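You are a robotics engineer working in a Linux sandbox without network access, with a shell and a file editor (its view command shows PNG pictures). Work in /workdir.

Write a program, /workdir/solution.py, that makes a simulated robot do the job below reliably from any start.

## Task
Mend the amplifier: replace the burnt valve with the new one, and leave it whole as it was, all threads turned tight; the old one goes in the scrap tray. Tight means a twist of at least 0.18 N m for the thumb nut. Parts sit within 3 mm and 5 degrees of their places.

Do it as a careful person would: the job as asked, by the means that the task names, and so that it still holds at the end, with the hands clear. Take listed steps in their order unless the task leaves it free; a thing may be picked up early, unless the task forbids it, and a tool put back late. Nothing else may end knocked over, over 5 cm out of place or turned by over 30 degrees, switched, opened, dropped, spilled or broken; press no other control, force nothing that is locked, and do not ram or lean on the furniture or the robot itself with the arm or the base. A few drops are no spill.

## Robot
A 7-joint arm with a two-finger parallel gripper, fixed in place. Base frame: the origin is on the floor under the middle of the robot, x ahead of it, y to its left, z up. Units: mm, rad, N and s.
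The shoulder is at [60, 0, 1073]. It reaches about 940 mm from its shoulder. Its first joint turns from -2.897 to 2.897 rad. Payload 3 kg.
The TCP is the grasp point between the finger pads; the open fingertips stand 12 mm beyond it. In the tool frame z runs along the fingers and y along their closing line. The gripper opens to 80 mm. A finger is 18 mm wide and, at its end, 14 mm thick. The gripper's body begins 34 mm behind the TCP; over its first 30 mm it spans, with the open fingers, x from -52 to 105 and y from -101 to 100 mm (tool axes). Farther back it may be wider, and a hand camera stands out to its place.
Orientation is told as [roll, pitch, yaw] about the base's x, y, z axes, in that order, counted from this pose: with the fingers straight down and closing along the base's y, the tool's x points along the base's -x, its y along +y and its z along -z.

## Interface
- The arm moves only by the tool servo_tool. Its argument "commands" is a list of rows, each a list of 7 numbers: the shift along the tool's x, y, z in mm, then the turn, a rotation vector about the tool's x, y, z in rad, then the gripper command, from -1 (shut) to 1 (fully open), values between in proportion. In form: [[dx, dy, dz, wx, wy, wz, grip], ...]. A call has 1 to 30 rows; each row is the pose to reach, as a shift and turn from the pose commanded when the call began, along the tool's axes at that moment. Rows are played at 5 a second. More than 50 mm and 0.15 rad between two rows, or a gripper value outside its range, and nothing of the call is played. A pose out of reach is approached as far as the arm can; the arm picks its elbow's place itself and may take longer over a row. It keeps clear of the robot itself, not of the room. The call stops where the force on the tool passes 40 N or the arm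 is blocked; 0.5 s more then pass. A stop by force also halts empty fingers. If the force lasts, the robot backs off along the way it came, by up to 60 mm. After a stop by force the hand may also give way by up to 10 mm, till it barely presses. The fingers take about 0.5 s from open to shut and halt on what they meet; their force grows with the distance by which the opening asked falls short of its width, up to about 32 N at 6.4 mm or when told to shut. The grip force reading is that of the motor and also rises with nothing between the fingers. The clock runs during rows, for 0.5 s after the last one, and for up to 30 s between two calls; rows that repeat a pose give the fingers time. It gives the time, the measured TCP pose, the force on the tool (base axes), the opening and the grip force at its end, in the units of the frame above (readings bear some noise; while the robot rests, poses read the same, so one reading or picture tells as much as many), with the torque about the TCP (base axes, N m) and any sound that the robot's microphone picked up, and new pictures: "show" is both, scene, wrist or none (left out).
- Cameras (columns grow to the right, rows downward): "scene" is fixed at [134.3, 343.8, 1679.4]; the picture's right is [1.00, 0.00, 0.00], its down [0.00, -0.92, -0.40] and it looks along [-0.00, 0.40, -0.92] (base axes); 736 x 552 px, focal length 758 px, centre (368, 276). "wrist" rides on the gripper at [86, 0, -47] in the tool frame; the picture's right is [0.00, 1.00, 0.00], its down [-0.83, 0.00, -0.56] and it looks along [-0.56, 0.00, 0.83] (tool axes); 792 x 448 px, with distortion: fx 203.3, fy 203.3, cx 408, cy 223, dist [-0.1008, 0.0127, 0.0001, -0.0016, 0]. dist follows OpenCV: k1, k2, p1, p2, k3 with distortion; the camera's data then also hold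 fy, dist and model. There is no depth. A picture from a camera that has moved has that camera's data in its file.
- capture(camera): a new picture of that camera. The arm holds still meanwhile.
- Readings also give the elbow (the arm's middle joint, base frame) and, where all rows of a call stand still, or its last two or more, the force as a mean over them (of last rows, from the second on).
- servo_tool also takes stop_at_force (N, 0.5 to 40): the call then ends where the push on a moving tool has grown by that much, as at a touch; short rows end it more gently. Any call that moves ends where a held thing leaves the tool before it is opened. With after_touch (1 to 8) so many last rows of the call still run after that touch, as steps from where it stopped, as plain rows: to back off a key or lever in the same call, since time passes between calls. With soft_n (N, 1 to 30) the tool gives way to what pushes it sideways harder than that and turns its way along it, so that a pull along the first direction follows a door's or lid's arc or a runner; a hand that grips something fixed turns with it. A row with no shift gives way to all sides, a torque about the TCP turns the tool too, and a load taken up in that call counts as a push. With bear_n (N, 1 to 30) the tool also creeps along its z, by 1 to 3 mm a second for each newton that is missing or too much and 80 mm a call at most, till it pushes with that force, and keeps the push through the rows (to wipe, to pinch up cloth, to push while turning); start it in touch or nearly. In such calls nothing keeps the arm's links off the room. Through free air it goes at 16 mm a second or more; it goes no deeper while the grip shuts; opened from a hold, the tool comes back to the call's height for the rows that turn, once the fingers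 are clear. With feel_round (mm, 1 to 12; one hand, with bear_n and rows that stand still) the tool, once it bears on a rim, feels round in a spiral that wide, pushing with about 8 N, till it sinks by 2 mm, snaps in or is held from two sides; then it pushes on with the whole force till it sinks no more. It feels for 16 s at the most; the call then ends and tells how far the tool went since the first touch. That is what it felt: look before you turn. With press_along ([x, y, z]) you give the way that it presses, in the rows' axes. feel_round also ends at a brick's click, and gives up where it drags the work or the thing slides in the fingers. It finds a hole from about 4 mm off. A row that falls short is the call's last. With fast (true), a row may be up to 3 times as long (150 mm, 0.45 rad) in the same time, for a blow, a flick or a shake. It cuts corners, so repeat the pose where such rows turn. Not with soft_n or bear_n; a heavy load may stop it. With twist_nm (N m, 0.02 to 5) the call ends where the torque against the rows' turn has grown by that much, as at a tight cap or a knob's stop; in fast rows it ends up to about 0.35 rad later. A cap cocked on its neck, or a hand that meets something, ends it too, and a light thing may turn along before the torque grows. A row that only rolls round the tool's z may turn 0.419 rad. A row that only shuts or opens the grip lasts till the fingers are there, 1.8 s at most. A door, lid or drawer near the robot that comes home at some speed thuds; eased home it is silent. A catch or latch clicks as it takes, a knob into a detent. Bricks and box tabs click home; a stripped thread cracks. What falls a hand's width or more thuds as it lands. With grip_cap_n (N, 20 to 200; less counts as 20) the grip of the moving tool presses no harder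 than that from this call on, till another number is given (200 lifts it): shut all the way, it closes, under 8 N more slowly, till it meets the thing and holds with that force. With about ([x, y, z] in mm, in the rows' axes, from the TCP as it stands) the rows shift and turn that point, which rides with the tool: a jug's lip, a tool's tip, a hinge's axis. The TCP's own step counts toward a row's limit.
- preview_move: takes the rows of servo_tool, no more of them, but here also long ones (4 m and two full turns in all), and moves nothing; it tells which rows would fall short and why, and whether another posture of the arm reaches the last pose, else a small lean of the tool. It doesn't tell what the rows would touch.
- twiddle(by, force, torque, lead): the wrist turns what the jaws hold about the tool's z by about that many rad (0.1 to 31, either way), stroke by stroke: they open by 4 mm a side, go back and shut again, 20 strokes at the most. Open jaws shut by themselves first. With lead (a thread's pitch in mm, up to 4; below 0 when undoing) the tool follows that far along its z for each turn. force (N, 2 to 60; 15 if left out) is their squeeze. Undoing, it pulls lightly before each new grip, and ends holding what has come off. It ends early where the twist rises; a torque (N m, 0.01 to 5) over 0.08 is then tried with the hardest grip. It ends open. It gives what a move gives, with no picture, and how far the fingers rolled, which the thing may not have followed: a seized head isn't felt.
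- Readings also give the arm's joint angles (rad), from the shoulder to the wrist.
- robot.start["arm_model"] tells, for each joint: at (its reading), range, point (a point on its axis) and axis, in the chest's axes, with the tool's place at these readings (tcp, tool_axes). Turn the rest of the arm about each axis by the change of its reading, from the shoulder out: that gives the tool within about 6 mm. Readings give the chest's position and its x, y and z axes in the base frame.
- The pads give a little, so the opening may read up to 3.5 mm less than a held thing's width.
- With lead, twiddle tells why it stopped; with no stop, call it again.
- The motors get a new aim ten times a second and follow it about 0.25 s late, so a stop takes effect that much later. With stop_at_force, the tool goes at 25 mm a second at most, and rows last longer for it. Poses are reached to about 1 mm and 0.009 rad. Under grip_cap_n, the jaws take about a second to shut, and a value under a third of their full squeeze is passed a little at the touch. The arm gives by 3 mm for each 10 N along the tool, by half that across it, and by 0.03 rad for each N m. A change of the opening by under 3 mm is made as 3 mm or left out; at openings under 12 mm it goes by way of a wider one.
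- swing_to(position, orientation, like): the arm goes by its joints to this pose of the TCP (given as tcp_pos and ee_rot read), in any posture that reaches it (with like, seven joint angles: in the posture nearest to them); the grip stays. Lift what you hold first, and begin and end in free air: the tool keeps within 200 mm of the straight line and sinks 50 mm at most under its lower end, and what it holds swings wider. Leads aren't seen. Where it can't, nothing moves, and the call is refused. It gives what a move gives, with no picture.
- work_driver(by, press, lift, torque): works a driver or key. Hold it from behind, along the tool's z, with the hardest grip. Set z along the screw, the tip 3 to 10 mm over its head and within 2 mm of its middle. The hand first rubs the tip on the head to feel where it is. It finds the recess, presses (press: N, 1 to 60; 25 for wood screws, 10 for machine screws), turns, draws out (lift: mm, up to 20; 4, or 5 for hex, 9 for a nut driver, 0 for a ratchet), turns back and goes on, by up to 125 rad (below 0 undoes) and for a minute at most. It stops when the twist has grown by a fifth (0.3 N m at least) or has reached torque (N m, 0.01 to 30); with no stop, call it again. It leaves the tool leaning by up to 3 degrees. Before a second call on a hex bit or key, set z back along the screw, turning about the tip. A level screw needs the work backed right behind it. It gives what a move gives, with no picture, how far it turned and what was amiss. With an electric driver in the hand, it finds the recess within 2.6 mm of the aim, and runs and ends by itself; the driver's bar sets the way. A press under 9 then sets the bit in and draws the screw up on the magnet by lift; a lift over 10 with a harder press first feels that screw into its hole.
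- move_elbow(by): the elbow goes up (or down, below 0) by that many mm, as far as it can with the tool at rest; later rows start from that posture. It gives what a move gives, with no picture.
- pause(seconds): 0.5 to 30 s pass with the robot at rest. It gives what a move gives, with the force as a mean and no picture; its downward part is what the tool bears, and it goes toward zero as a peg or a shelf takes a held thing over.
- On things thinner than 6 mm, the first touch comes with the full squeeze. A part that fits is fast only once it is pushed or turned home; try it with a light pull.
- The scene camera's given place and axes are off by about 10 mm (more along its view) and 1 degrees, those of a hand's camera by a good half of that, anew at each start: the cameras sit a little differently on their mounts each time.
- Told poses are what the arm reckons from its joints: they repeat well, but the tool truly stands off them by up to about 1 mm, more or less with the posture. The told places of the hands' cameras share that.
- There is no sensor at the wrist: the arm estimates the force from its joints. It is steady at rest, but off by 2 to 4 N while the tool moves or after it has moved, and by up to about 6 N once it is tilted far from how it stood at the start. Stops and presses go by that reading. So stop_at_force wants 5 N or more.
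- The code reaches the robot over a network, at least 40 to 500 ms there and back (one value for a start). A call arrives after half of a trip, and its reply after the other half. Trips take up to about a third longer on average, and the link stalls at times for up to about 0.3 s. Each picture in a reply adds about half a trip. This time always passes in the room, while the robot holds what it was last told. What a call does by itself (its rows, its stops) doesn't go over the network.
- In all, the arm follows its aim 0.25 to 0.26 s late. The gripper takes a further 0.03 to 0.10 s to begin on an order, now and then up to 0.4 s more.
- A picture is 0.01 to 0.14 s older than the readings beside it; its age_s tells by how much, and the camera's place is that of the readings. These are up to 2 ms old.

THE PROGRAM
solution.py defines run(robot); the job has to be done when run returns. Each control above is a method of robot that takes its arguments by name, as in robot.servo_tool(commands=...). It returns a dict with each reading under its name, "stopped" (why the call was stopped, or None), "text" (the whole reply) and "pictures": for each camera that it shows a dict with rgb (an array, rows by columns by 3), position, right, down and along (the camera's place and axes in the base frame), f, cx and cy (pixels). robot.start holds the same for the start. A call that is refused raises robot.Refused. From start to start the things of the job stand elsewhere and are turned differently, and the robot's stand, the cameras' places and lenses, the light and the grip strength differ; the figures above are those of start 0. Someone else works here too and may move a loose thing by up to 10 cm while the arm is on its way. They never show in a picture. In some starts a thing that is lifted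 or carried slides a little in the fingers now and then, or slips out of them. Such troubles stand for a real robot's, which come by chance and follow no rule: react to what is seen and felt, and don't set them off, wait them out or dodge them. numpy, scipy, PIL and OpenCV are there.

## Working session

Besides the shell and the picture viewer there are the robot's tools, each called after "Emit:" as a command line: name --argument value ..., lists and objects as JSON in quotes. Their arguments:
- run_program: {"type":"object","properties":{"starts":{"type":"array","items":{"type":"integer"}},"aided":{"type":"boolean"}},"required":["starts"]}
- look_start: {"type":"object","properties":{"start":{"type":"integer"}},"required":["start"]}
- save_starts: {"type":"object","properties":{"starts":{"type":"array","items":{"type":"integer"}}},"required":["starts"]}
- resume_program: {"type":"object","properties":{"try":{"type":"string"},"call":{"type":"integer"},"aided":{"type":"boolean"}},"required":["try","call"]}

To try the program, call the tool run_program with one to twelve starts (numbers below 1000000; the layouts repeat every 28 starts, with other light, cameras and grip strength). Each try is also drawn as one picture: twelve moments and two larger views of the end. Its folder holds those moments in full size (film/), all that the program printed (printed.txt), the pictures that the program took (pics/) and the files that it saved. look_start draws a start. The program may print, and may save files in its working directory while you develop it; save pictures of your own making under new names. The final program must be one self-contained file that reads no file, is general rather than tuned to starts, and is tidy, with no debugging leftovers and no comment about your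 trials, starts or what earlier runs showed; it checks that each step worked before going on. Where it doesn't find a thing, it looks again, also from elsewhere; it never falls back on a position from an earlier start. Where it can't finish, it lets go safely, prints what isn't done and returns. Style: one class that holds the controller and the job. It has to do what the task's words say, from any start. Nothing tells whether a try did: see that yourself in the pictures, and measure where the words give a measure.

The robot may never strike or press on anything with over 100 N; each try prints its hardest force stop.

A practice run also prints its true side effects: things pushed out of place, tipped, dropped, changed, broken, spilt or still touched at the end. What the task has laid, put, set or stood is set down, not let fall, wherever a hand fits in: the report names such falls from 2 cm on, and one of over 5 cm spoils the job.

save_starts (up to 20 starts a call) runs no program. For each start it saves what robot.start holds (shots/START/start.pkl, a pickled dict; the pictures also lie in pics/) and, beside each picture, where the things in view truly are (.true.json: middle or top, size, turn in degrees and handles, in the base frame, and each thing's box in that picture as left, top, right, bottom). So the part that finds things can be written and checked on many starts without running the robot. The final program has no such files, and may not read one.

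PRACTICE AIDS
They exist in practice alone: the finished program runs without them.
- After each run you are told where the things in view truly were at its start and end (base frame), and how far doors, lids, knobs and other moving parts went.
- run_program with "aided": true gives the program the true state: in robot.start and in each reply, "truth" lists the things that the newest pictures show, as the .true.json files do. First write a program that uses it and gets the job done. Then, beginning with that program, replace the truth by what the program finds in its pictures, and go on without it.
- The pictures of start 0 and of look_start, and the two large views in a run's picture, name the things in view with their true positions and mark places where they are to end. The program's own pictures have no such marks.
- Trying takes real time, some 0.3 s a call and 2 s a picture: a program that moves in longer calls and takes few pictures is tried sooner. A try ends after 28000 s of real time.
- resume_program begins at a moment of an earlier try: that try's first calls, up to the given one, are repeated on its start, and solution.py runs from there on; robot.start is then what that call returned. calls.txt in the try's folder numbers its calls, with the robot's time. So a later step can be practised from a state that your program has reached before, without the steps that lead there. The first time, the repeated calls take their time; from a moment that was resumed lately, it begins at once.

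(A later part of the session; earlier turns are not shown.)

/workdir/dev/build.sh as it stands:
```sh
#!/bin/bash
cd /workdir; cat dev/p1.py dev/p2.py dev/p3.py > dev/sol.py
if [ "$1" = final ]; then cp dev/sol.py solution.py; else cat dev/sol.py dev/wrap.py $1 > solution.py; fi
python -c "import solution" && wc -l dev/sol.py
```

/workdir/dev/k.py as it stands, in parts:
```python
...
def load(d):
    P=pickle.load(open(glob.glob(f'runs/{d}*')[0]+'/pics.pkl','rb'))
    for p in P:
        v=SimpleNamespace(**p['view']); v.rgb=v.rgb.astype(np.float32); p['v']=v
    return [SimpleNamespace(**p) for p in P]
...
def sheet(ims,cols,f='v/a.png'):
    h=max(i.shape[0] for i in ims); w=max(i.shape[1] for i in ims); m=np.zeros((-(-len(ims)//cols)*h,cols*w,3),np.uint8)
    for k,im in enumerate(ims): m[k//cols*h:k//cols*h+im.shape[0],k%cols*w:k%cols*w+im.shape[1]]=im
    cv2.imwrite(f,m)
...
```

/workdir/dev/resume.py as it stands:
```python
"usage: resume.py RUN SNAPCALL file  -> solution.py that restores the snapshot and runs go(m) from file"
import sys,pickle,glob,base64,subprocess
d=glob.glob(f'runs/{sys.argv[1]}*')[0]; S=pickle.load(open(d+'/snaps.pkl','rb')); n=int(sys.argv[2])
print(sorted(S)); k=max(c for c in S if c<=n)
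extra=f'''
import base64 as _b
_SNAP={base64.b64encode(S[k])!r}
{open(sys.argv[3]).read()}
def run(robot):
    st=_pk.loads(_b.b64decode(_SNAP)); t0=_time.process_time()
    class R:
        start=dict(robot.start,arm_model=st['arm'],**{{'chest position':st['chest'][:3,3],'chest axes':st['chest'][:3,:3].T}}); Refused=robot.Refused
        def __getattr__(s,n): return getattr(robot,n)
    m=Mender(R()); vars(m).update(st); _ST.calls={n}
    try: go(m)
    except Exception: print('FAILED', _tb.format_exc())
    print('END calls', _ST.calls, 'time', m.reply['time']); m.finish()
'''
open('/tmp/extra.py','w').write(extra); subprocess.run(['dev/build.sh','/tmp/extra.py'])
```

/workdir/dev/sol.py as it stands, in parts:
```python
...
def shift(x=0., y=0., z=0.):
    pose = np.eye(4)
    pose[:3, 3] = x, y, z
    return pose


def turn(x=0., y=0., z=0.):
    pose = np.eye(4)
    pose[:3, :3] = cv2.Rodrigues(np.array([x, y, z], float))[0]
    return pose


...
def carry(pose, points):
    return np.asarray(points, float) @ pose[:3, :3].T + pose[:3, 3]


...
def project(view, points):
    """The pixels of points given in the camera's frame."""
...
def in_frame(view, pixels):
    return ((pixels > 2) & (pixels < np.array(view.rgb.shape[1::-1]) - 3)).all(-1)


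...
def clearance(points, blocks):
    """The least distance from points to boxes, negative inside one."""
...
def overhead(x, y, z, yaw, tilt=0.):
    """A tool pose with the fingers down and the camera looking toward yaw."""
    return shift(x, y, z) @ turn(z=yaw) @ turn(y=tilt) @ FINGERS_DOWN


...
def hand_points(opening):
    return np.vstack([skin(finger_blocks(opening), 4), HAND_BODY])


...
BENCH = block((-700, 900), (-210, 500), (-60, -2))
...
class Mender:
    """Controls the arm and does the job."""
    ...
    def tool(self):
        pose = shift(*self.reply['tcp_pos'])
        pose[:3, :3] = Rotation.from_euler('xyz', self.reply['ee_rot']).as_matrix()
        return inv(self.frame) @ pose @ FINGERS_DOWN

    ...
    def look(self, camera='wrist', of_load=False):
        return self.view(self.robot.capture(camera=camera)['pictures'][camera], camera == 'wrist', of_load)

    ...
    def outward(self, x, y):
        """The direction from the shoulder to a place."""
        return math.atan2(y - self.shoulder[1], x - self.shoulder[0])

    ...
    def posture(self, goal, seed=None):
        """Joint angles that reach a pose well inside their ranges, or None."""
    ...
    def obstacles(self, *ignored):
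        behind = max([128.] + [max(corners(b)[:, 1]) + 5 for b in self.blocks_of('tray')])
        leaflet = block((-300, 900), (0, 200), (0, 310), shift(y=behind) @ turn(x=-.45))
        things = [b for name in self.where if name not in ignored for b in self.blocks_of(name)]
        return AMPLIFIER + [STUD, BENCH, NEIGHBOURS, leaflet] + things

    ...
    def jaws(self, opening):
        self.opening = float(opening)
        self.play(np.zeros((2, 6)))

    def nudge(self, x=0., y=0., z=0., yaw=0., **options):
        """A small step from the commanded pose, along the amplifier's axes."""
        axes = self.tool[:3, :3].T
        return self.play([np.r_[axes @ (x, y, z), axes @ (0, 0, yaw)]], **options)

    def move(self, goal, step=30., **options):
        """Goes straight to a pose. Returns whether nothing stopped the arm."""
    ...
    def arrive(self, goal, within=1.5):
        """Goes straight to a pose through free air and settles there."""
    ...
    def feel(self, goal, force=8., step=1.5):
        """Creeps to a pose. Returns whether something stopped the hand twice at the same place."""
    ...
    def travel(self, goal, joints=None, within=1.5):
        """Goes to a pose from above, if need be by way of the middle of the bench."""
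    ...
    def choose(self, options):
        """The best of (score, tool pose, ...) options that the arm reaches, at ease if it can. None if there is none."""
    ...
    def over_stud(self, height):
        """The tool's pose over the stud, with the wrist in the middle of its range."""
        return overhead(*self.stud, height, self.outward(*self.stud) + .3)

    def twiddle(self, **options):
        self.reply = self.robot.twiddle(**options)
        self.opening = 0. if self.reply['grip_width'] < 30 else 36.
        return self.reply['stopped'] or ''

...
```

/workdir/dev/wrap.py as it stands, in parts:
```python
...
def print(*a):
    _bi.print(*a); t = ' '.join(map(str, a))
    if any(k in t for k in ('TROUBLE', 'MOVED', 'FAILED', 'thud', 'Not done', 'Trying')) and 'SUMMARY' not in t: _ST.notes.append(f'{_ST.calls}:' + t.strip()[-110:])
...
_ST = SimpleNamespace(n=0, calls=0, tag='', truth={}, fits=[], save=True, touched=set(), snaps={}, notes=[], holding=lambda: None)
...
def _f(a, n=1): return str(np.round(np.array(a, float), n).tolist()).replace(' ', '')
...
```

```bash
cd /workdir && cut -c1-200 runs/024_start55/printed.txt | grep -v '^   !' | head -50; grep -n "stroke" runs/023_start55/printed.txt | head -3 >/dev/null; python - <<'EOF'
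import sys; sys.path.insert(0,'dev')
from k import *
for s in (29,30,37,41,45,46,47,52,55):
    P=load(f'023_start{s}')
    print(s,[(p.call,p.truth['thumb nut']['yaw']) for p in P if 'thumb nut' in p.truth][-8:])
EOF
```

```text
start [174.0, 683.0, 900.0] 132.0 {'tilt': 0, 'foot_top_z': [892.0, 908.0], 'call': 271} [0.3,1.7,164.9]
   276 twiddle [0.2,1.2,170.3]  rolled 7.994 w 38.9
plain [174.0, 683.0, 899.0] 29.0 {'tilt': 0, 'foot_top_z': [891.0, 907.0], 'call': 277} [0.2,1.2,170.3]
   281 twiddle [0.1,1.6,168.1] it turns too hard, or the strokes slip, at about 0.53 N m rolled 6.528 w 39.8
plain [174.0, 683.0, 898.0] 85.0 {'tilt': 0, 'foot_top_z': [890.0, 906.0], 'call': 282} [0.1,1.6,168.1]
time: 790.0
tcp_pos: [174.5, 682.8, 907.0]
ee_rot: [0.0, 0.002, -1.702]
force: [-0.1, 0.3, 1.1]
mean force: [-0.28, 0.33, 1.03]
moment: [-0.11, -0.12, 0.18]
grip_width: 39.8
grasp_force: 0.1
joint angles: [0.757, 0.813, 0.824, 1.58, -0.665, 1.047, -2.813]
elbow: [213.0, 228.1, 1249.0]
chest position: [0.1, 0.2, 1073.2]
chest axes: [[1.0, 0.0, 0.0], [0.0, 1.0, 0.0], [0.0, 0.0, 1.0]]
fingers rolled: 6.528
strokes: 7
stopped: it turns too hard, or the strokes slip, at about 0.53 N m
   286 twiddle [-0.1,1.2,167.6] the twist at the wrist rose to the torque asked for rolled 0.157 w 39.9
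tq 0.09 [174.0, 683.0, 898.0] 85.0 {'tilt': 0, 'foot_top_z': [890.0, 906.0], 'call': 287} [-0.1,1.2,167.6]
   291 twiddle [-0.2,1.3,168.1] the twist at the wrist rose to the torque asked for rolled 0.035 w 40.4
tq 0.12 [174.0, 683.0, 898.0] 85.0 {'tilt': 0, 'foot_top_z': [890.0, 906.0], 'call': 292} [-0.2,1.3,168.1]
   294 twiddle [-0.1,1.3,168.4] the twist at the wrist rose to the torque asked for rolled 0.017 w 39.8
tq 0.15 [174.0, 683.0, 898.0] 85.0 {'tilt': 0, 'foot_top_z': [890.0, 906.0], 'call': 295} [-0.1,1.3,168.4]
   297 twiddle [-0.1,1.2,168.2] the twist at the wrist rose to the torque asked for rolled 0.035 w 39.9
tq 0.18 [174.0, 683.0, 898.0] 85.0 {'tilt': 0, 'foot_top_z': [890.0, 906.0], 'call': 298} [-0.1,1.2,168.2]
   300 twiddle [0.1,1.0,168.3] the twist at the wrist rose to the torque asked for rolled 0.035 w 39.8
tq 0.22 [174.0, 683.0, 898.0] 85.0 {'tilt': 0, 'foot_top_z': [890.0, 906.0], 'call': 301} [0.1,1.0,168.3]
   303 twiddle [0.1,1.2,168.4] the twist at the wrist rose to the torque asked for rolled 0.035 w 39.8
tq 0.22 [174.0, 683.0, 898.0] 85.0 {'tilt': 0, 'foot_top_z': [890.0, 906.0], 'call': 304} [0.1,1.2,168.4]
   309 twiddle [-0.1,1.7,167.5] the twist at the wrist rose to the torque asked for rolled 0.035 w 39.8
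tq 0.26 [174.0, 683.0, 898.0] 85.0 {'tilt': 0, 'foot_top_z': [890.0, 906.0], 'call': 310} [-0.1,1.7,167.5]
   313 twiddle [-0.4,1.3,168.4]  rolled 3.002 w 40.4
tq 0.3 [174.0, 683.0, 898.0] 84.0 {'tilt': 0, 'foot_top_z': [890.0, 906.0], 'call': 314} [-0.4,1.3,168.4]
   316 twiddle [-0.0,0.7,167.8]  rolled 3.002 w 40.4
tq 0.35 [174.0, 683.0, 898.0] 83.0 {'tilt': 0, 'foot_top_z': [890.0, 906.0], 'call': 317} [-0.0,0.7,167.8]
time: 928.5
tcp_pos: [173.8, 682.2, 906.7]
ee_rot: [-0.002, 0.0, 0.803]
force: [0.4, -0.2, -2.0]
mean force: [0.43, -0.09, -1.79]
moment: [-0.1, -0.08, -0.09]
grip_width: 40.4
grasp_force: 0.1
joint angles: [1.26, 0.621, 0.175, 1.614, -0.129, 0.916, 0.679]
elbow: [122.9, 243.1, 1281.9]
chest position: [0.1, 0.2, 1073.2]
chest axes: [[1.0, 0.0, 0.0], [0.0, 1.0, 0.0], [0.0, 0.0, 1.0]]
29 [(213, -14.0), (228, -14.0), (230, -14.0), (233, -14.0), (245, 127.0), (391, 75.0), (393, 75.0), (398, 75.0)]
30 [(210, 79.0), (214, 79.0), (219, 79.0), (222, 79.0), (235, 79.0), (237, 79.0), (240, 79.0), (251, -176.0)]
37 [(177, 177.0), (181, 177.0), (189, 177.0), (192, 177.0), (211, 177.0), (213, 177.0), (217, 177.0), (226, -133.0)]
41 [(417, 49.0), (419, 49.0), (422, 49.0), (574, -110.0), (576, -110.0), (579, -110.0), (724, 77.0), (726, 77.0)]
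45 [(222, -88.0), (225, -88.0), (229, -89.0), (231, -89.0), (233, -89.0), (235, -89.0), (238, -89.0), (249, 42.0)]
46 [(176, 148.0), (190, 148.0), (192, 148.0), (195, 148.0), (203, -80.0), (341, -50.0), (344, -50.0), (347, -50.0)]
47 [(253, -15.0), (257, -15.0), (264, -15.0), (268, -15.0), (283, -15.0), (285, -15.0), (288, -15.0), (303, 130.0)]
52 [(174, 30.0), (178, 30.0), (185, 30.0), (189, 30.0), (204, 30.0), (206, 30.0), (209, 30.0), (218, 69.0)]
55 [(240, -15.0), (243, -15.0), (256, 128.0), (403, 77.0), (405, 77.0), (408, 77.0), (549, 71.0), (551, 71.0)]
```

```bash
cd /workdir && cat > /tmp/go.py <<'EOF'
def go(m):
    def yaw():
        m.robot.capture(camera='wrist'); return _ST.truth['thumb nut']['yaw']
    m.arrive(m.over_stud(168.5), .6); m.twiddle(by=8, force=15, lead=.8); y=yaw(); print(y)
    m.arrive(m.over_stud(168.5), .6); m.twiddle(by=math.radians((y-125)%360), force=15, lead=.8); print(yaw())
    for sgn in (-1,-1,1,1):
        m.arrive(m.over_stud(168) @ turn(z=.5*sgn),.5); m.jaws(0); out=[]
        for k in range(14):
            tw=[]
            for j in range(2):
                m.nudge(yaw=sgn*.04); tw.append(m.reply['moment'][2])
            out.append((round(math.degrees(math.atan2(m.tool[1,0],m.tool[0,0]))), yaw(), *tw, m.reply['grip_width']))
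        print(*out); m.jaws(40)
EOF
python dev/resume.py 023_start55 270 /tmp/go.py
```

```text
1187 dev/sol.py
[0, 21, 39, 48, 63, 71, 76, 92, 108, 113, 134, 154, 186, 204, 215, 230, 231, 232, 236, 251, 263, 274, 399, 401, 417, 419, 545, 547]
```

Emit:
resume_program --try "023_start55" --call 270 --aided true

```text
start 55: the program ran to its end; ended at 883 s after 198 calls; force stops 0; side effects: none; picture: runs/025_start55/film.png
truly, at the start (base frame, mm): valve cage middle [174.0, 683.0, 844.0], turned -45.0 degrees; rectifier middle [148.0, 709.0, 828.0], turned -45.0 degrees; new valve middle [118.0, 547.0, 755.0], turned -64.0 degrees; thumb nut middle [174.0, 683.0, 898.0], turned -45.0 degrees; burnt valve middle [199.0, 658.0, 833.0], turned -45.0 degrees; scrap top [387.0, 536.0, 744.0], turned -45.0 degrees
truly, at the end (base frame, mm): valve cage middle [174.0, 683.0, 844.0], turned -45.0 degrees; rectifier middle [148.0, 708.0, 828.0], turned -45.0 degrees; new valve middle [199.0, 658.0, 833.0], turned -62.0 degrees; thumb nut middle [174.0, 683.0, 898.0], turned -166.0 degrees; burnt valve middle [394.0, 527.0, 759.0], turned -131.0 degrees; amplifier chassis middle [198.0, 707.0, 821.0], turned -45.0 degrees; valve holder middle [260.0, 458.0, 749.0], turned -45.0 degrees; scrap tray middle [387.0, 536.0, 755.0], turned -45.0 degrees; leaflet middle [475.0, 802.0, 873.0], turned -45.0 degrees
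   275 twiddle [0.3,1.5,167.8]  rolled 7.994 w 38.9
29.0
   278 twiddle [-0.0,1.0,167.5]  rolled 4.608 w 39.1
125.0
(-13, 121.0, 0.06, 0.06, 24.6) (-17, 117.0, 0.03, 0.1, 24.6) (-22, 112.0, 0.11, 0.15, 24.6) (-26, 108.0, 0.19, 0.35, 24.6) (-31, 104.0, 0.35, 0.41, 24.6) (-35, 100.0, 0.31, 0.48, 24.6) (-40, 96.0, 0.41, 0.4, 24.6) (-44, 93.0, 0.53, 0.49, 24.6) (-49, 89.0, 0.56, 0.4, 24.8) (-53, 86.0, 0.51, 0.49, 24.8) (-58, 86.0, 0.51, 0.43, 25.1) (-63, 85.0, 0.42, 0.35, 25.2) (-68, 85.0, 0.3, 0.31, 25.2) (-72, 85.0, 0.22, 0.2, 25.1)
(-13, 85.0, 0.11, 0.22, 24.9) (-18, 85.0, 0.14, 0.16, 24.8) (-22, 84.0, 0.2, 0.33, 24.8) (-26, 84.0, 0.51, 0.44, 24.8) (-31, 83.0, 0.27, 0.25, 25.1) (-36, 83.0, 0.41, 0.23, 25.2) (-41, 82.0, 0.15, 0.16, 25.2) (-45, 82.0, 0.23, 0.14, 25.1) (-50, 82.0, 0.05, 0.11, 24.8) (-54, 82.0, 0.28, 0.35, 24.8) (-58, 81.0, 0.49, 0.5, 24.8) (-63, 81.0, 0.46, 0.33, 25.1) (-68, 81.0, 0.4, 0.38, 25.2) (-73, 80.0, 0.37, 0.31, 25.2)
(-62, 81.0, -0.15, -0.18, 25.1) (-57, 81.0, -0.15, -0.12, 24.8) (-53, 81.0, -0.17, -0.27, 24.8) (-49, 83.0, -0.32, -0.26, 24.8) (-44, 88.0, -0.15, -0.38, 24.8) (-39, 93.0, -0.14, -0.13, 24.8) (-34, 97.0, -0.15, -0.24, 24.8) (-30, 101.0, -0.33, -0.27, 24.8) (-25, 106.0, -0.24, -0.07, 24.8) (-21, 111.0, -0.19, -0.08, 24.8) (-16, 116.0, 0.01, -0.04, 24.8) (-11, 120.0, -0.05, -0.04, 24.8) (-7, 125.0, 0.05, 0.02, 24.8) (-2, 129.0, 0.01, 0.0, 24.8)
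(-62, 134.0, -0.09, -0.05, 24.6) (-57, 139.0, -0.03, 0.01, 24.6) (-52, 143.0, 0.01, 0.07, 24.6) (-48, 148.0, -0.01, -0.01, 24.6) (-43, 152.0, -0.02, 0.01, 24.6) (-39, 157.0, 0.08, 0.05, 24.6) (-34, 161.0, 0.07, 0.05, 24.6) (-29, 166.0, 0.03, -0.06, 24.6) (-25, 170.0, -0.07, -0.09, 24.6) (-20, 175.0, -0.06, -0.06, 24.6) (-16, 180.0, -0.11, -0.1, 24.6) (-11, -176.0, -0.06, -0.06, 24.6) (-7, -171.0, -0.11, -0.18, 24.6) (-2, -166.0, -0.11, -0.13, 24.6)
END calls 468 time 883.3
```

```bash
cd /workdir && cut -c1-200 runs/023_start41/printed.txt | sed -n 1,60p | grep -v "^ *$"; echo; cut -c1-200 runs/023_start50/printed.txt | grep -n "" | sed -n '/start_nut/,$p' | head -40; python - <<'EOF'
import sys; sys.path.insert(0,'dev')
from k import *
ims=[]
for s,lo,hi in ((41,41,60),(50,221,240),(55,232,245)):
    P=load(f'023_start{s}')
    for p in P:
        if lo<=p.call<=hi and 'thumb nut' in p.truth and not p.held:
            t=p.truth['thumb nut']; c=carry(inv(p.frame),t['centre'])
            px=project(p.v,carry(p.v.eye,[c]))[0].astype(int)
            if not in_frame(p.v,px): continue
            im=np.pad(p.v.rgb,((40,40),(40,40),(0,0)))[px[1]:px[1]+80,px[0]:px[0]+80,::-1].astype(np.uint8)
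            im=cv2.resize(im,None,fx=4,fy=4,interpolation=cv2.INTER_CUBIC); cv2.putText(im,f"{s} {p.call} tilt {t['tilt']}",(3,14),0,.5,(0,0,255),1); ims.append(im)
sheet(ims,4)
EOF
```

```text
0 t0 > find_amplifier []
   20 spot new valve [229.2,-149.8,16.8] err [-0.7,0.9,-2.0] tilt 92 vs 92.0
   20 spot tray [256.2,47.6,0.2] err [0.7,1.4,-2.1] tilt None vs 0.0
   20 spot holder [271.0,-95.8,0.1] err [0.0,0.9,-2.2] tilt 0 vs 0.0
   20 calibrate True share 0.95 err [-0.2,1.0,-2.3] tilt 0 vs 0.0 mount [1.6,-1.1,4.2]
20 t40 > plan_side []
20 t40 > unscrew_nut []
   23 confirm nut share 1.00 err [-0.1,0.6,-2.1] tilt 0 vs 0.0
   27 feel False at [0.8,0.1,164.7] goal [0.1,-0.4,165.2] F [-0.5, 1.0, 0.6]
   29 twiddle [0.4,-1.2,166.8]  rolled -10.507 w 38.9
   31 twiddle [-0.1,-1.5,168.3]  rolled -10.507 w 38.9
   33 twiddle [0.3,-1.6,170.9]  rolled -10.507 w 38.9
   ! 35 twiddle it has come off its thread and is still held [] [102.0, 682.8, 913.0] 24.8
   35 twiddle [-0.4,-1.8,175.3] it has come off its thread and is still held rolled -9.774 w 24.8
   MOVED thumb nut 35 [103. 683. 908.] -> 36 [103. 683. 933.] 154.0 0
   37 measure_load nut share 0.87 moved [0.8,0.0,-0.1] [0.0,-1.5,0.0] w 24.7 err [-1.0,-0.7,-1.8] tilt 0 vs 1.2
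37 t252 > park []
   ! 40 swing_to the held thing left the tool; the commanded pose is now the measured one ['heard: thud'] [183.4, 519.0, 918.0] 0.0
TROUBLE the nut slipped out of the fingers
40 t260 > recover []
41 t263 > survey []
   45 spot new valve [229.0,-149.9,16.8] err [-0.8,0.8,-2.0] tilt 92 vs 92.0
   45 spot nut [178.4,-139.6,0.0] err [2.2,0.8,-2.2] tilt 180 vs 0.0
   45 spot tray [256.0,47.5,0.2] err [0.5,1.3,-2.0] tilt None vs 0.0
   45 spot holder [270.8,-95.9,0.1] err [-0.1,0.7,-2.2] tilt 0 vs 0.0
45 t269 > pick_up ['nut']
45 t269 > locate ['nut']
   49 spot nut [176.6,-139.7,-0.1] err [0.4,0.7,-2.3] tilt 180 vs 0.0
   52 confirm nut share 0.53 err [0.5,0.5,-2.4] tilt 180 vs 0.0
   57 feel False at [176.9,-139.9,14.7] goal [176.7,-139.9,14.8] F [-0.1, 0.7, -0.1]
59 t293 > park []
   65 feel False at [375.0,-134.6,26.9] goal [375.2,-135.0,26.6] F [0.2, 1.5, 0.6]
   67 feel True at [375.5,-135.6,14.6] goal [375.2,-135.0,2.6] F [-0.3, 2.2, 1.2]
   68 let_go tool [375.5,-135.6,14.6]
69 t312 > lift_cage []
   75 confirm cage share 0.97 err [-0.1,0.7,-2.4] tilt 0 vs 0.0
   80 feel False at [-0.3,-0.5,134.9] goal [0.1,-0.3,134.8] F [-1.0, 1.0, 0.5]
   82 measure_load cage share 0.92 moved [0.5,0.0,-0.5] [0.0,-0.2,0.0] w 53.8 err [-0.4,-0.2,-1.9] tilt 0 vs 0.3
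84 t332 > park []
   88 feel False at [-124.9,-134.3,88.3] goal [-125.0,-134.3,88.6] F [-0.5, 1.0, -1.3]
   90 feel True at [-125.4,-134.1,77.4] goal [-125.0,-134.3,64.6] F [-0.2, 0.4, 1.4]
   91 let_go tool [-125.5,-134.1,77.4]
92 t348 > survey []
   97 spot new valve [228.8,-150.2,16.9] err [-0.7,0.6,-2.0] tilt 92 vs 92.0
   97 spot nut [373.6,-133.8,-0.1] err [-1.9,1.1,-2.4] tilt 180 vs 0.0
   97 spot cage [-126.5,-133.5,-0.6] err [-0.7,0.2,-2.8] tilt 0 vs 0.0
   97 spot tray [256.0,46.9,0.3] err [0.5,0.7,-2.0] tilt None vs 0.0
   97 spot holder [270.8,-96.1,0.1] err [-0.1,0.5,-2.1] tilt 0 vs 0.0
97 t354 > pull_valve []
   106 feel False at [36.9,-0.4,112.0] goal [36.4,-0.2,112.2] F [-1.5, -1.6, 1.3]
   111 measure_load burnt valve share 1.00 moved [-0.1,0.0,-0.0] [0.0,-0.3,0.0] w 26.8 err [-0.3,0.6,-2.7] tilt 0 vs 0.3
   ! 112 servo_tool None ['heard: pop'] [129.2, 658.3, 875.8] 26.8
113 t382 > lay_in_tray []
113 t382 > locate ['tray']
   120 spot tray [255.0,46.2,1.2] err [-0.5,0.0,-1.1] tilt None vs 0.0
   121 measure_load burnt valve share 0.96 moved [-0.2,0.0,-1.0] [0.0,-0.4,0.0] w 26.8 err [-1.5,-0.4,-1.4] tilt 83 vs 82.9
   123 confirm tray share 0.76 err [-0.6,0.1,-1.5] tilt None vs 0.0
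   124 feel False at [285.3,46.5,34.5] goal [285.3,46.2,34.5] F [0.2, 1.8, 0.3]
   126 feel True at [285.2,46.5,20.6] goal [285.3,46.2,10.5] F [1.3, 1.4, 1.6]
   127 let_go tool [285.2,46.5,20.6]

96:219 t621 > start_nut []
97:   ! 220 servo_tool stopped in row 1: the held thing left the tool; the commanded pose is now the measured one [] [389.5, -115.9, 790.4] 0.0
98:TROUBLE the nut slipped out of the fingers
99:220 t622 > recover []
100:221 t625 > survey []
101:   225 spot burnt valve [222.3,47.9,16.8] err [-0.6,0.9,-6.2] tilt 92 vs 92.0
102:   225 spot nut [376.5,-126.3,0.1] err [1.3,-3.7,-4.3] tilt 37 vs 0.0
103:   225 spot tray [255.8,46.6,0.3] err [1.4,-1.9,-2.1] tilt None vs 0.0
104:   225 spot holder [290.1,-85.7,0.1] err [0.9,-2.2,-2.3] tilt 0 vs 0.0
105:225 t630 > pick_up ['nut']
106:225 t630 > locate ['nut']
107:   229 spot nut [375.6,-126.4,0.1] err [0.4,-3.7,-4.3] tilt 37 vs 0.0
108:   232 confirm nut share 0.64 err [0.5,-3.6,-4.1] tilt 37 vs 0.0
109:   234 feel False at [376.2,-125.5,15.0] goal [375.7,-126.2,15.4] F [-1.9, 0.6, 0.3]
110:   MOVED thumb nut 238 [ 382. -116.  750.] -> 239 [ 380. -116.  752.] -178.0 56
111:240 t657 > start_nut []
112:   244 measure_load nut share 0.62 moved [-4.4,0.0,4.1] [0.0,7.6,0.0] w 16.0 err [-2.7,2.9,-4.5] tilt 91 vs 7.4
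113:   249 feel True at [1.8,-0.9,184.7] goal [1.9,-0.8,169.1] F [-2.2, -0.5, 2.2]
114:   256 feel True at [2.9,-1.9,184.5] goal [2.9,-1.7,169.1] F [-1.3, 0.1, 0.9]
115:   262 feel True at [1.3,-2.2,184.8] goal [1.6,-2.1,169.1] F [-0.9, -0.8, 1.9]
116:   266 feel True at [0.7,-1.2,184.9] goal [0.6,-1.2,169.1] F [-0.8, -1.2, 1.4]
117:   273 feel True at [1.2,0.2,184.7] goal [1.0,0.1,169.1] F [-2.0, -1.9, 2.2]
118:   280 feel True at [2.4,1.0,184.8] goal [2.3,0.4,169.1] F [-0.4, -1.3, 0.5]
119:   287 feel True at [3.5,-0.5,184.7] goal [3.2,-0.6,169.1] F [-2.4, -0.7, 0.6]
120:   294 feel True at [3.9,-2.8,184.0] goal [3.8,-2.6,169.1] F [-1.4, -1.8, 0.8]
121:   301 feel True at [2.5,-3.8,184.2] goal [2.6,-3.3,169.1] F [-3.0, -0.8, 0.8]
122:   308 feel True at [1.6,-3.2,184.7] goal [1.3,-3.4,169.1] F [-1.7, -0.2, 0.4]
123:   315 feel True at [0.7,-2.9,184.8] goal [0.1,-2.7,169.1] F [-0.5, 0.5, 1.0]
124:   320 feel True at [-0.6,-1.6,184.8] goal [-0.6,-1.5,169.1] F [-2.5, -0.8, 2.2]
125:   327 feel True at [-0.5,0.2,184.9] goal [-0.6,-0.1,169.1] F [-1.3, -1.1, 0.3]
126:   331 feel True at [0.1,0.9,184.9] goal [0.2,1.1,169.1] F [-1.5, -1.3, 1.8]
127:   338 feel True at [1.7,1.7,184.7] goal [1.4,1.7,169.1] F [-1.8, -0.9, 1.3]
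128:   345 feel True at [2.9,1.2,184.8] goal [2.8,1.6,169.1] F [-1.6, -1.1, 1.5]
129:   352 feel True at [4.0,0.7,184.6] goal [3.9,0.8,169.1] F [-0.7, -0.2, 1.3]
130:   359 feel True at [4.2,-0.8,184.8] goal [4.5,-0.4,169.1] F [-2.2, -2.2, 1.7]
131:   364 feel True at [4.6,-2.1,184.0] goal [4.3,-1.8,169.1] F [-1.5, -0.9, -0.4]
132:TROUBLE the nut does not go over the stud
133:365 t786 > recover []
134:366 t789 > survey []
135:   370 spot burnt valve [222.2,48.0,16.8] err [-0.7,0.6,-6.2] tilt 92 vs 92.0
```

View /workdir/v/a.png

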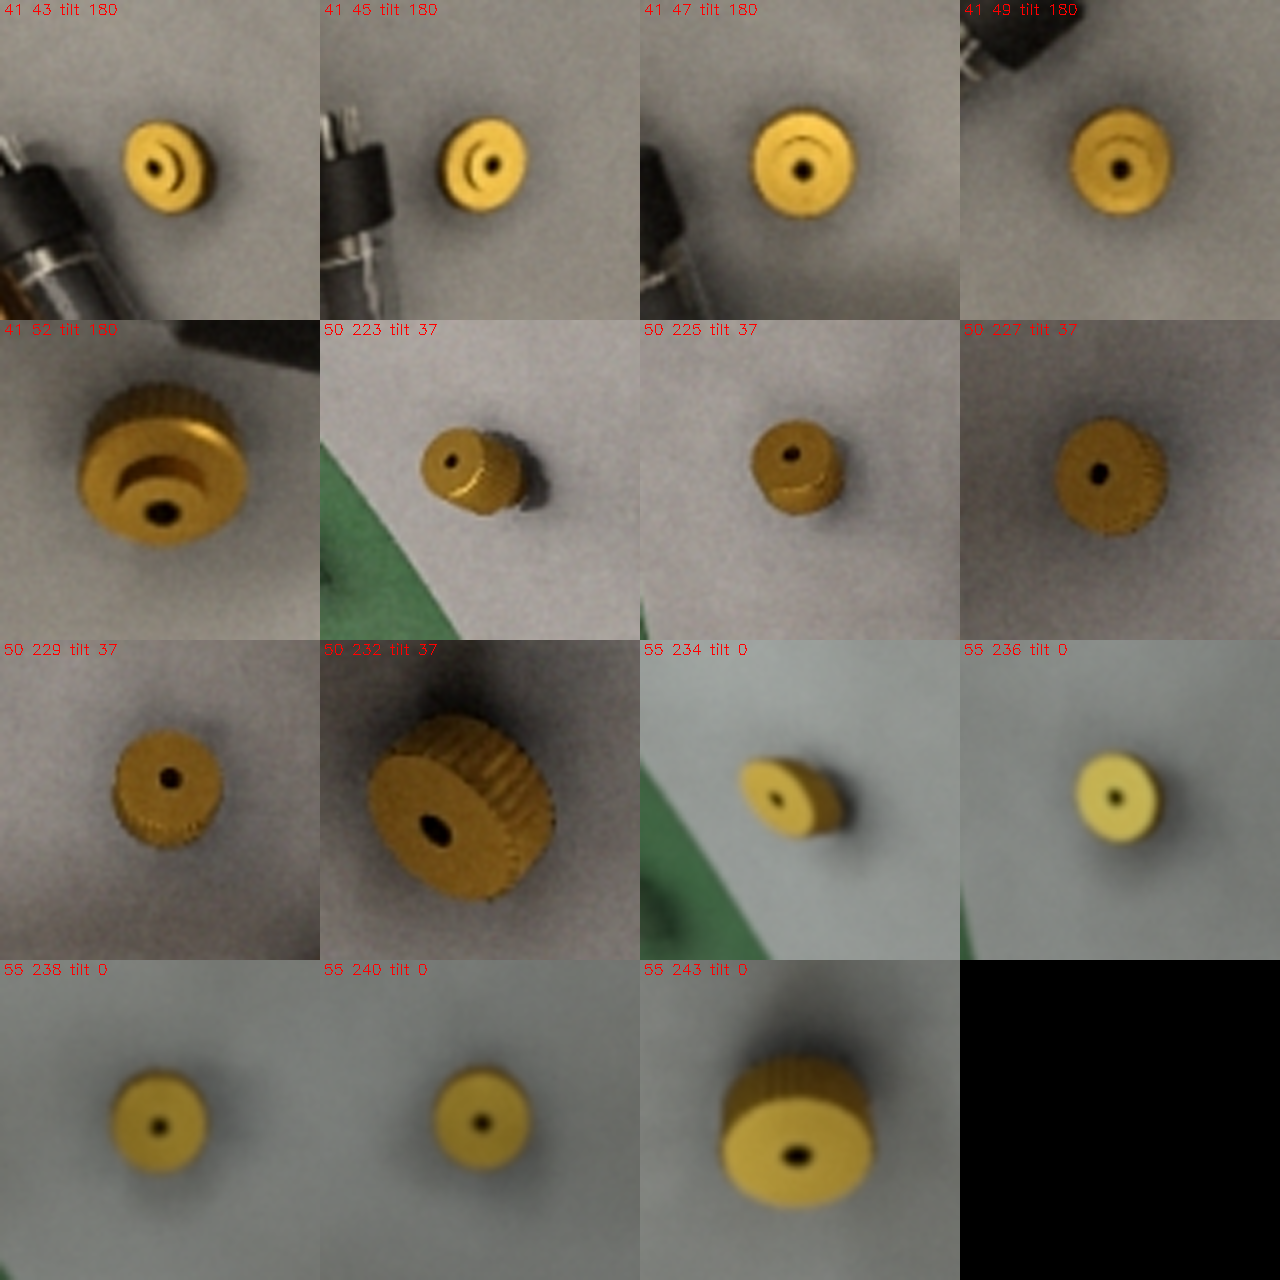

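```bash
cd /workdir && cat > /tmp/go.py <<'EOF'
def go(m):
    m.jaws(45)
    x,y=-40,-120
    print('outward',m.outward(x,y))
    for tilt in (0,40,50,60,70,-25,-35,-45):
        best=None
        for yaw in (0,3.14,.3,2.8):
            g=overhead(x if yaw>1 else x+60,y,90,yaw,math.radians(tilt))
            if m.posture(g) is not None and m.posture(shift(z=-70)@g) is not None: best=g;break
        if best is None: print('no',tilt); continue
        m.travel(best)
        pts=carry(best,hand_points(45)); model=90-pts[:,2].min()
        m.move(shift(z=model+8-90)@best,10)
        m.feel(shift(z=-85)@best,6,2)
        print('tilt',tilt,'yaw',yaw,'model',round(model,1),'touch',_f(m.tool[:3,3]),m.reply['moment'],m.reply['force'])
        m.look('scene')
        m.move(best,10)
EOF
python dev/resume.py 023_start41 45 /tmp/go.py
```

```text
1187 dev/sol.py
[0, 20, 37, 40, 41, 45, 59, 69, 84, 92, 97, 113, 128, 133, 146, 147, 152, 156, 174, 189, 210, 225, 242, 254, 265, 291, 413, 415, 427, 447, 570, 572, 583, 602, 720, 722]
```

Emit:
resume_program --try "023_start41" --call 45 --aided true

```text
start 41: the program ran to its end; ended at 280 s after 4 calls; force stops 1, the hardest at 40 N; side effects: va cage is still touched; picture: runs/026_start41/film.png
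truly, at the start (base frame, mm): valve cage middle [103.0, 683.0, 844.0], turned -45.0 degrees; rectifier middle [78.0, 709.0, 828.0], turned -45.0 degrees; new valve middle [181.0, 455.0, 755.0], turned 149.0 degrees; thumb nut middle [103.0, 683.0, 898.0], turned -45.0 degrees; burnt valve middle [129.0, 658.0, 833.0], turned -45.0 degrees; scrap top [317.0, 536.0, 744.0], turned -45.0 degrees; valve holder middle [227.0, 424.0, 749.0], turned -32.0 degrees
truly, at the end (base frame, mm): valve cage middle [103.0, 684.0, 844.0], turned -45.0 degrees; rectifier middle [78.0, 709.0, 828.0], turned -45.0 degrees; new valve middle [181.0, 455.0, 755.0], turned 149.0 degrees; thumb nut middle [129.0, 460.0, 748.0], turned -89.0 degrees; burnt valve middle [129.0, 658.0, 833.0], turned -45.0 degrees; scrap top [317.0, 536.0, 744.0], turned -45.0 degrees; amplifier chassis middle [128.0, 707.0, 821.0], turned -45.0 degrees; valve holder middle [227.0, 424.0, 749.0], turned -32.0 degrees; scrap tray middle [317.0, 536.0, 755.0], turned -45.0 degrees
outward 2.465957103003858
   ! 49 servo_tool stopped in row 3: the force on the tool passed its limit at 40 N (the readings are from after the stop); the commanded pose is now the measured one [] [32.6, 585.1, 854.7] 45.4
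FAILED Traceback (most recent call last):
  File "solution.py", line 1318, in run
    try: go(m)
         ~~^^^
  File "solution.py", line 1304, in go
    m.travel(best)
    ~~~~~~~~^^^^^^
  File "solution.py", line 577, in travel
    self.arrive(goal, within)
    ~~~~~~~~~~~^^^^^^^^^^^^^^
  File "solution.py", line 509, in arrive
    raise RuntimeError('the arm could not reach its goal')
RuntimeError: the arm could not reach its goal

END calls 49 time 280.1
```

```bash
cd /workdir && cat > /tmp/go.py <<'EOF'
def go(m):
    m.jaws(45)
    blocks=[b for b in m.obstacles() if b is not BENCH]
    for tilt in (0,40,50,60,70,-25,-35,-45):
        opts=[]
        for x,y,yaw in itertools.product(range(-120,121,40),(-150,-120,-90),np.radians(range(0,360,20))):
            g=overhead(x,y,0,yaw,math.radians(tilt)); pts=carry(g,hand_points(45)[::3]); model=-pts[:,2].min()
            low=pts[pts[:,2]<-model+15]
            if low[:,1].min()<-190 or low[:,0].min()<-165: continue
            g=shift(z=model)@g
            gap=clearance(carry(shift(z=-20)@g,hand_points(45)[::3]),blocks)
            if gap>10: opts.append((min(gap,25),g))
        c=m.choose(opts)
        if c is None: print('no',tilt); continue
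        g=c[1]
        m.travel(shift(z=40)@g)
        m.move(shift(z=6)@g,10)
        m.feel(shift(z=-45)@g,6,2)
        print('tilt',tilt,'model',_f(g[:3,3]),'touch',_f(m.tool[:3,3]),m.reply['moment'],m.reply['force'])
        m.look('scene')
        m.move(shift(z=40)@g,10)
EOF
python dev/resume.py 023_start41 45 /tmp/go.py
```

```text
1187 dev/sol.py
[0, 20, 37, 40, 41, 45, 59, 69, 84, 92, 97, 113, 128, 133, 146, 147, 152, 156, 174, 189, 210, 225, 242, 254, 265, 291, 413, 415, 427, 447, 570, 572, 583, 602, 720, 722]
```

Emit:
resume_program --try "023_start41" --call 45 --aided true

```text
start 41: the program ran to its end; ended at 308 s after 23 calls; force stops 0; side effects: none; picture: runs/027_start41/film.png
truly, at the start (base frame, mm): valve cage middle [103.0, 683.0, 844.0], turned -45.0 degrees; rectifier middle [78.0, 709.0, 828.0], turned -45.0 degrees; new valve middle [181.0, 455.0, 755.0], turned 149.0 degrees; thumb nut middle [103.0, 683.0, 898.0], turned -45.0 degrees; burnt valve middle [129.0, 658.0, 833.0], turned -45.0 degrees; scrap top [317.0, 536.0, 744.0], turned -45.0 degrees; valve holder middle [227.0, 424.0, 749.0], turned -32.0 degrees
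truly, at the end (base frame, mm): valve cage middle [103.0, 683.0, 844.0], turned -45.0 degrees; rectifier middle [78.0, 709.0, 828.0], turned -45.0 degrees; new valve middle [181.0, 455.0, 755.0], turned 149.0 degrees; thumb nut middle [129.0, 460.0, 748.0], turned -89.0 degrees; burnt valve middle [129.0, 658.0, 833.0], turned -45.0 degrees; scrap top [317.0, 536.0, 744.0], turned -45.0 degrees; amplifier chassis middle [128.0, 707.0, 821.0], turned -45.0 degrees; valve holder middle [227.0, 424.0, 749.0], turned -32.0 degrees; scrap tray middle [317.0, 536.0, 755.0], turned -45.0 degrees
   51 feel True at [-120.5,-149.6,13.5] goal [-120.0,-150.0,-33.0] F [0.2, 1.3, 0.7]
tilt 0 model [-120.0,-150.0,12.0] touch [-120.5,-149.6,13.5] [-0.07, 0.14, 0.01] [0.2, 1.3, 0.7]
no 40
   60 feel True at [-40.0,-90.7,16.0] goal [-40.0,-90.0,-24.2] F [0.1, -2.3, 1.6]
tilt 50 model [-40.0,-90.0,20.8] touch [-40.0,-90.7,16.0] [-0.08, 0.26, 0.24] [0.1, -2.3, 1.6]
   66 feel True at [-40.6,-90.0,23.5] goal [-40.0,-90.0,-14.2] F [-1.4, -1.3, 2.2]
tilt 60 model [-40.0,-90.0,30.8] touch [-40.6,-90.0,23.5] [-0.18, 0.39, 0.12] [-1.4, -1.3, 2.2]
no 70
no -25
no -35
no -45
END calls 68 time 308.0
```

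```bash
cd /workdir && sed -i 's/for tilt in (0,40,50,60,70,-25,-35,-45)/for tilt in (70,-25,-32,-40,-50)/; s/opts.append((min(gap,25),g))/opts.append((np.random.rand(),g))/' /tmp/go.py && python dev/resume.py 023_start41 45 /tmp/go.py
```

```text
1187 dev/sol.py
[0, 20, 37, 40, 41, 45, 59, 69, 84, 92, 97, 113, 128, 133, 146, 147, 152, 156, 174, 189, 210, 225, 242, 254, 265, 291, 413, 415, 427, 447, 570, 572, 583, 602, 720, 722]
```

Emit:
resume_program --try "023_start41" --call 45 --aided true

```text
start 41: the program ran to its end; ended at 271 s after 1 calls; force stops 0; side effects: none; picture: runs/028_start41/film.png
truly, at the start (base frame, mm): valve cage middle [103.0, 683.0, 844.0], turned -45.0 degrees; rectifier middle [78.0, 709.0, 828.0], turned -45.0 degrees; new valve middle [181.0, 455.0, 755.0], turned 149.0 degrees; thumb nut middle [103.0, 683.0, 898.0], turned -45.0 degrees; burnt valve middle [129.0, 658.0, 833.0], turned -45.0 degrees; scrap top [317.0, 536.0, 744.0], turned -45.0 degrees; valve holder middle [227.0, 424.0, 749.0], turned -32.0 degrees
truly, at the end (base frame, mm): valve cage middle [103.0, 683.0, 844.0], turned -45.0 degrees; rectifier middle [78.0, 709.0, 828.0], turned -45.0 degrees; new valve middle [181.0, 455.0, 755.0], turned 149.0 degrees; thumb nut middle [129.0, 460.0, 748.0], turned -89.0 degrees; burnt valve middle [129.0, 658.0, 833.0], turned -45.0 degrees; scrap top [317.0, 536.0, 744.0], turned -45.0 degrees; valve holder middle [227.0, 424.0, 749.0], turned -32.0 degrees; scrap tray middle [317.0, 536.0, 755.0], turned -45.0 degrees; machine head middle [358.0, 249.0, 764.0], turned -53.0 degrees; machine head middle [409.0, 197.0, 764.0], turned -40.0 degrees; amplifier chassis middle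 [128.0, 707.0, 821.0], turned -45.0 degrees; machine head middle [455.0, 152.0, 764.0], turned -49.0 degrees; leaflet middle [461.0, 817.0, 873.0], turned -53.0 degrees
no 70
no -25
no -32
no -40
no -50
END calls 46 time 271.3
```

```bash
cd /workdir && cat > dev/snap.py <<'EOF'
from k import *
def snap(run,call):
    S=pickle.load(open(glob.glob(f'runs/{run}*')[0]+'/snaps.pkl','rb')); st=pickle.loads(S[max(c for c in S if c<=call)])
    m=Mender.__new__(Mender); vars(m).update(st); return m
EOF
python - <<'EOF'
import sys; sys.path.insert(0,'dev')
from snap import *
m=snap('023_start41',45)
blocks=[b for b in m.obstacles() if b is not BENCH]
print(m.shoulder)
for tilt in (40,-25):
    n=0;ok=0
    for x,y,yaw in itertools.product(range(-120,121,80),(-150,-90),np.radians(range(0,360,40))):
        g=overhead(x,y,0,yaw,math.radians(tilt)); pts=carry(g,hand_points(45)[::3]); model=-pts[:,2].min()
        low=pts[pts[:,2]<-model+15]
        g=shift(z=model)@g
        gap=clearance(carry(shift(z=-20)@g,hand_points(45)[::3]),blocks)
        j=m.posture(g)
        if gap>10: print(tilt,x,y,round(math.degrees(yaw)),round(gap),low[:,:2].min(0),j)
EOF
```

```text
[ 452.46 -514.69  335.36]
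40 -120 -150 200 25 [-219.17 -270.06] [ 1.91  1.24  0.03  0.91 -0.5   1.54 -0.62]
40 -120 -150 240 61 [-243.22 -260.43] [ 1.89  0.95  0.05  1.5  -0.91  1.01 -0.85]
40 -120 -150 280 63 [-211.98 -234.89] [ 1.82  0.83  0.    1.75 -1.47  0.52 -0.96]
40 -120 -150 320 34 [-152.4  -272.64] [ 2.05  0.93 -0.29  1.98 -0.09 -0.42 -2.74]
40 -120 -90 240 16 [-243.22 -200.43] [ 1.83  1.03  0.04  1.36 -0.91  1.01 -0.95]
40 -120 -90 280 20 [-211.98 -174.89] [ 1.75  0.9  -0.01  1.63 -1.42  0.47 -1.08]
40 -40 -150 200 15 [-139.17 -270.06] [ 1.83  0.95  0.04  1.46 -0.56  1.29 -0.53]
40 -40 -150 240 61 [-163.22 -260.43] [ 1.82  0.78  0.04  1.82 -1.03  0.88 -0.73]
40 -40 -150 280 60 [-131.98 -234.89] [ 1.76  0.7  -0.01  1.98 -1.72  0.47 -0.75]
40 -40 -150 320 16 [ -72.4  -272.64] None
40 40 -150 240 52 [ -83.22 -260.43] [ 1.74  0.65  0.03  2.07 -1.18  0.79 -0.62]
40 40 -150 280 24 [ -51.98 -234.89] [ 1.68  0.6  -0.02  2.17 -1.98  0.46 -0.54]
40 120 -150 240 14 [  -3.22 -260.43] [ 1.64  0.55  0.02  2.27 -1.37  0.71 -0.5 ]
-25 -120 -150 40 28 [-225.23 -243.74] [ 2.37  1.1  -0.64  1.45  0.22  0.93  1.91]
-25 -120 -150 80 73 [-163.99 -269.62] [ 2.17  0.89 -0.37  1.73 -0.32  0.47  1.61]
-25 -120 -150 120 33 [-158.22 -263.53] [ 1.92  0.83 -0.18  1.85 -0.69  0.12  1.18]
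-25 -120 -90 80 13 [-163.99 -209.62] [ 2.03  0.95 -0.31  1.59 -0.33  0.51  1.53]
-25 -40 -150 40 13 [-145.23 -243.74] [ 2.43  0.94 -0.66  1.81  0.2   0.73  1.87]
-25 -40 -150 80 63 [ -83.99 -269.62] [ 2.25  0.79 -0.49  2.02 -0.29  0.28  1.57]
-25 -40 -150 120 17 [ -78.22 -263.53] [ 2.05  0.75 -0.38  2.12 -0.53 -0.1   1.04]
-25 40 -150 80 34 [  -3.99 -269.62] [ 2.35  0.74 -0.62  2.27 -0.14  0.1   1.42]
-25 40 -150 120 14 [   1.78 -263.53] [ 1.92  0.67 -0.17  2.35  0.38 -0.27  0.11]
-25 120 -150 40 12 [  14.77 -243.74] [ 2.47  0.76 -0.75  2.32  0.21  0.39  1.73]
```

```bash
cd /workdir && sed -i 's/range(-120,121,40),(-150,-120,-90)/range(-120,400,20),(-150,-120,-100,-85,-70)/; s/-model+15\]/-model+2]/; s/low\[:,1\].min()<-190/low[:,1].min()<-200/; s/gap>10/gap>5/' /tmp/go.py && python dev/resume.py 023_start41 45 /tmp/go.py
```

```text
1187 dev/sol.py
[0, 20, 37, 40, 41, 45, 59, 69, 84, 92, 97, 113, 128, 133, 146, 147, 152, 156, 174, 189, 210, 225, 242, 254, 265, 291, 413, 415, 427, 447, 570, 572, 583, 602, 720, 722]
```

Emit:
resume_program --try "023_start41" --call 45 --aided true

```text
start 41: the program ran to its end; ended at 383 s after 51 calls; force stops 0; side effects: none; picture: runs/029_start41/film.png
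truly, at the start (base frame, mm): valve cage middle [103.0, 683.0, 844.0], turned -45.0 degrees; rectifier middle [78.0, 709.0, 828.0], turned -45.0 degrees; new valve middle [181.0, 455.0, 755.0], turned 149.0 degrees; thumb nut middle [103.0, 683.0, 898.0], turned -45.0 degrees; burnt valve middle [129.0, 658.0, 833.0], turned -45.0 degrees; scrap top [317.0, 536.0, 744.0], turned -45.0 degrees; valve holder middle [227.0, 424.0, 749.0], turned -32.0 degrees
truly, at the end (base frame, mm): valve cage middle [103.0, 683.0, 844.0], turned -45.0 degrees; rectifier middle [78.0, 709.0, 828.0], turned -45.0 degrees; burnt valve middle [129.0, 658.0, 833.0], turned -45.0 degrees; scrap top [317.0, 536.0, 744.0], turned -45.0 degrees; amplifier chassis middle [128.0, 707.0, 821.0], turned -45.0 degrees; scrap tray middle [317.0, 536.0, 755.0], turned -45.0 degrees
   52 feel True at [-20.3,-85.3,34.5] goal [-20.0,-85.0,-5.2] F [-0.8, -2.5, 1.8]
tilt 70 model [-20.0,-85.0,39.8] touch [-20.3,-85.3,34.5] [-0.1, 0.08, 0.25] [-0.8, -2.5, 1.8]
   61 feel True at [40.7,-149.8,16.5] goal [40.0,-150.0,-30.3] F [0.6, 1.2, 1.8]
tilt -25 model [40.0,-150.0,14.7] touch [40.7,-149.8,16.5] [-0.31, 0.23, 0.03] [0.6, 1.2, 1.8]
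   70 feel True at [-20.1,-150.1,16.5] goal [-20.0,-150.0,-21.9] F [-1.4, -0.2, -1.0]
tilt -32 model [-20.0,-150.0,23.1] touch [-20.1,-150.1,16.5] [0.0, -0.26, 0.32] [-1.4, -0.2, -1.0]
   80 feel True at [-99.9,-85.2,24.8] goal [-100.0,-85.0,-6.1] F [0.5, -1.8, 3.3]
tilt -40 model [-100.0,-85.0,38.9] touch [-99.9,-85.2,24.8] [-0.25, 0.26, 0.17] [0.5, -1.8, 3.3]
   refused swing_to it found no way there; nothing moved
   refused swing_to it found no way there; nothing moved
   refused swing_to it found no way there; nothing moved
   94 feel True at [-119.9,-69.9,42.4] goal [-120.0,-70.0,12.6] F [0.8, -0.3, 3.4]
tilt -50 model [-120.0,-70.0,57.6] touch [-119.9,-69.9,42.4] [-0.35, 0.41, 0.06] [0.8, -0.3, 3.4]
END calls 96 time 383.0
```

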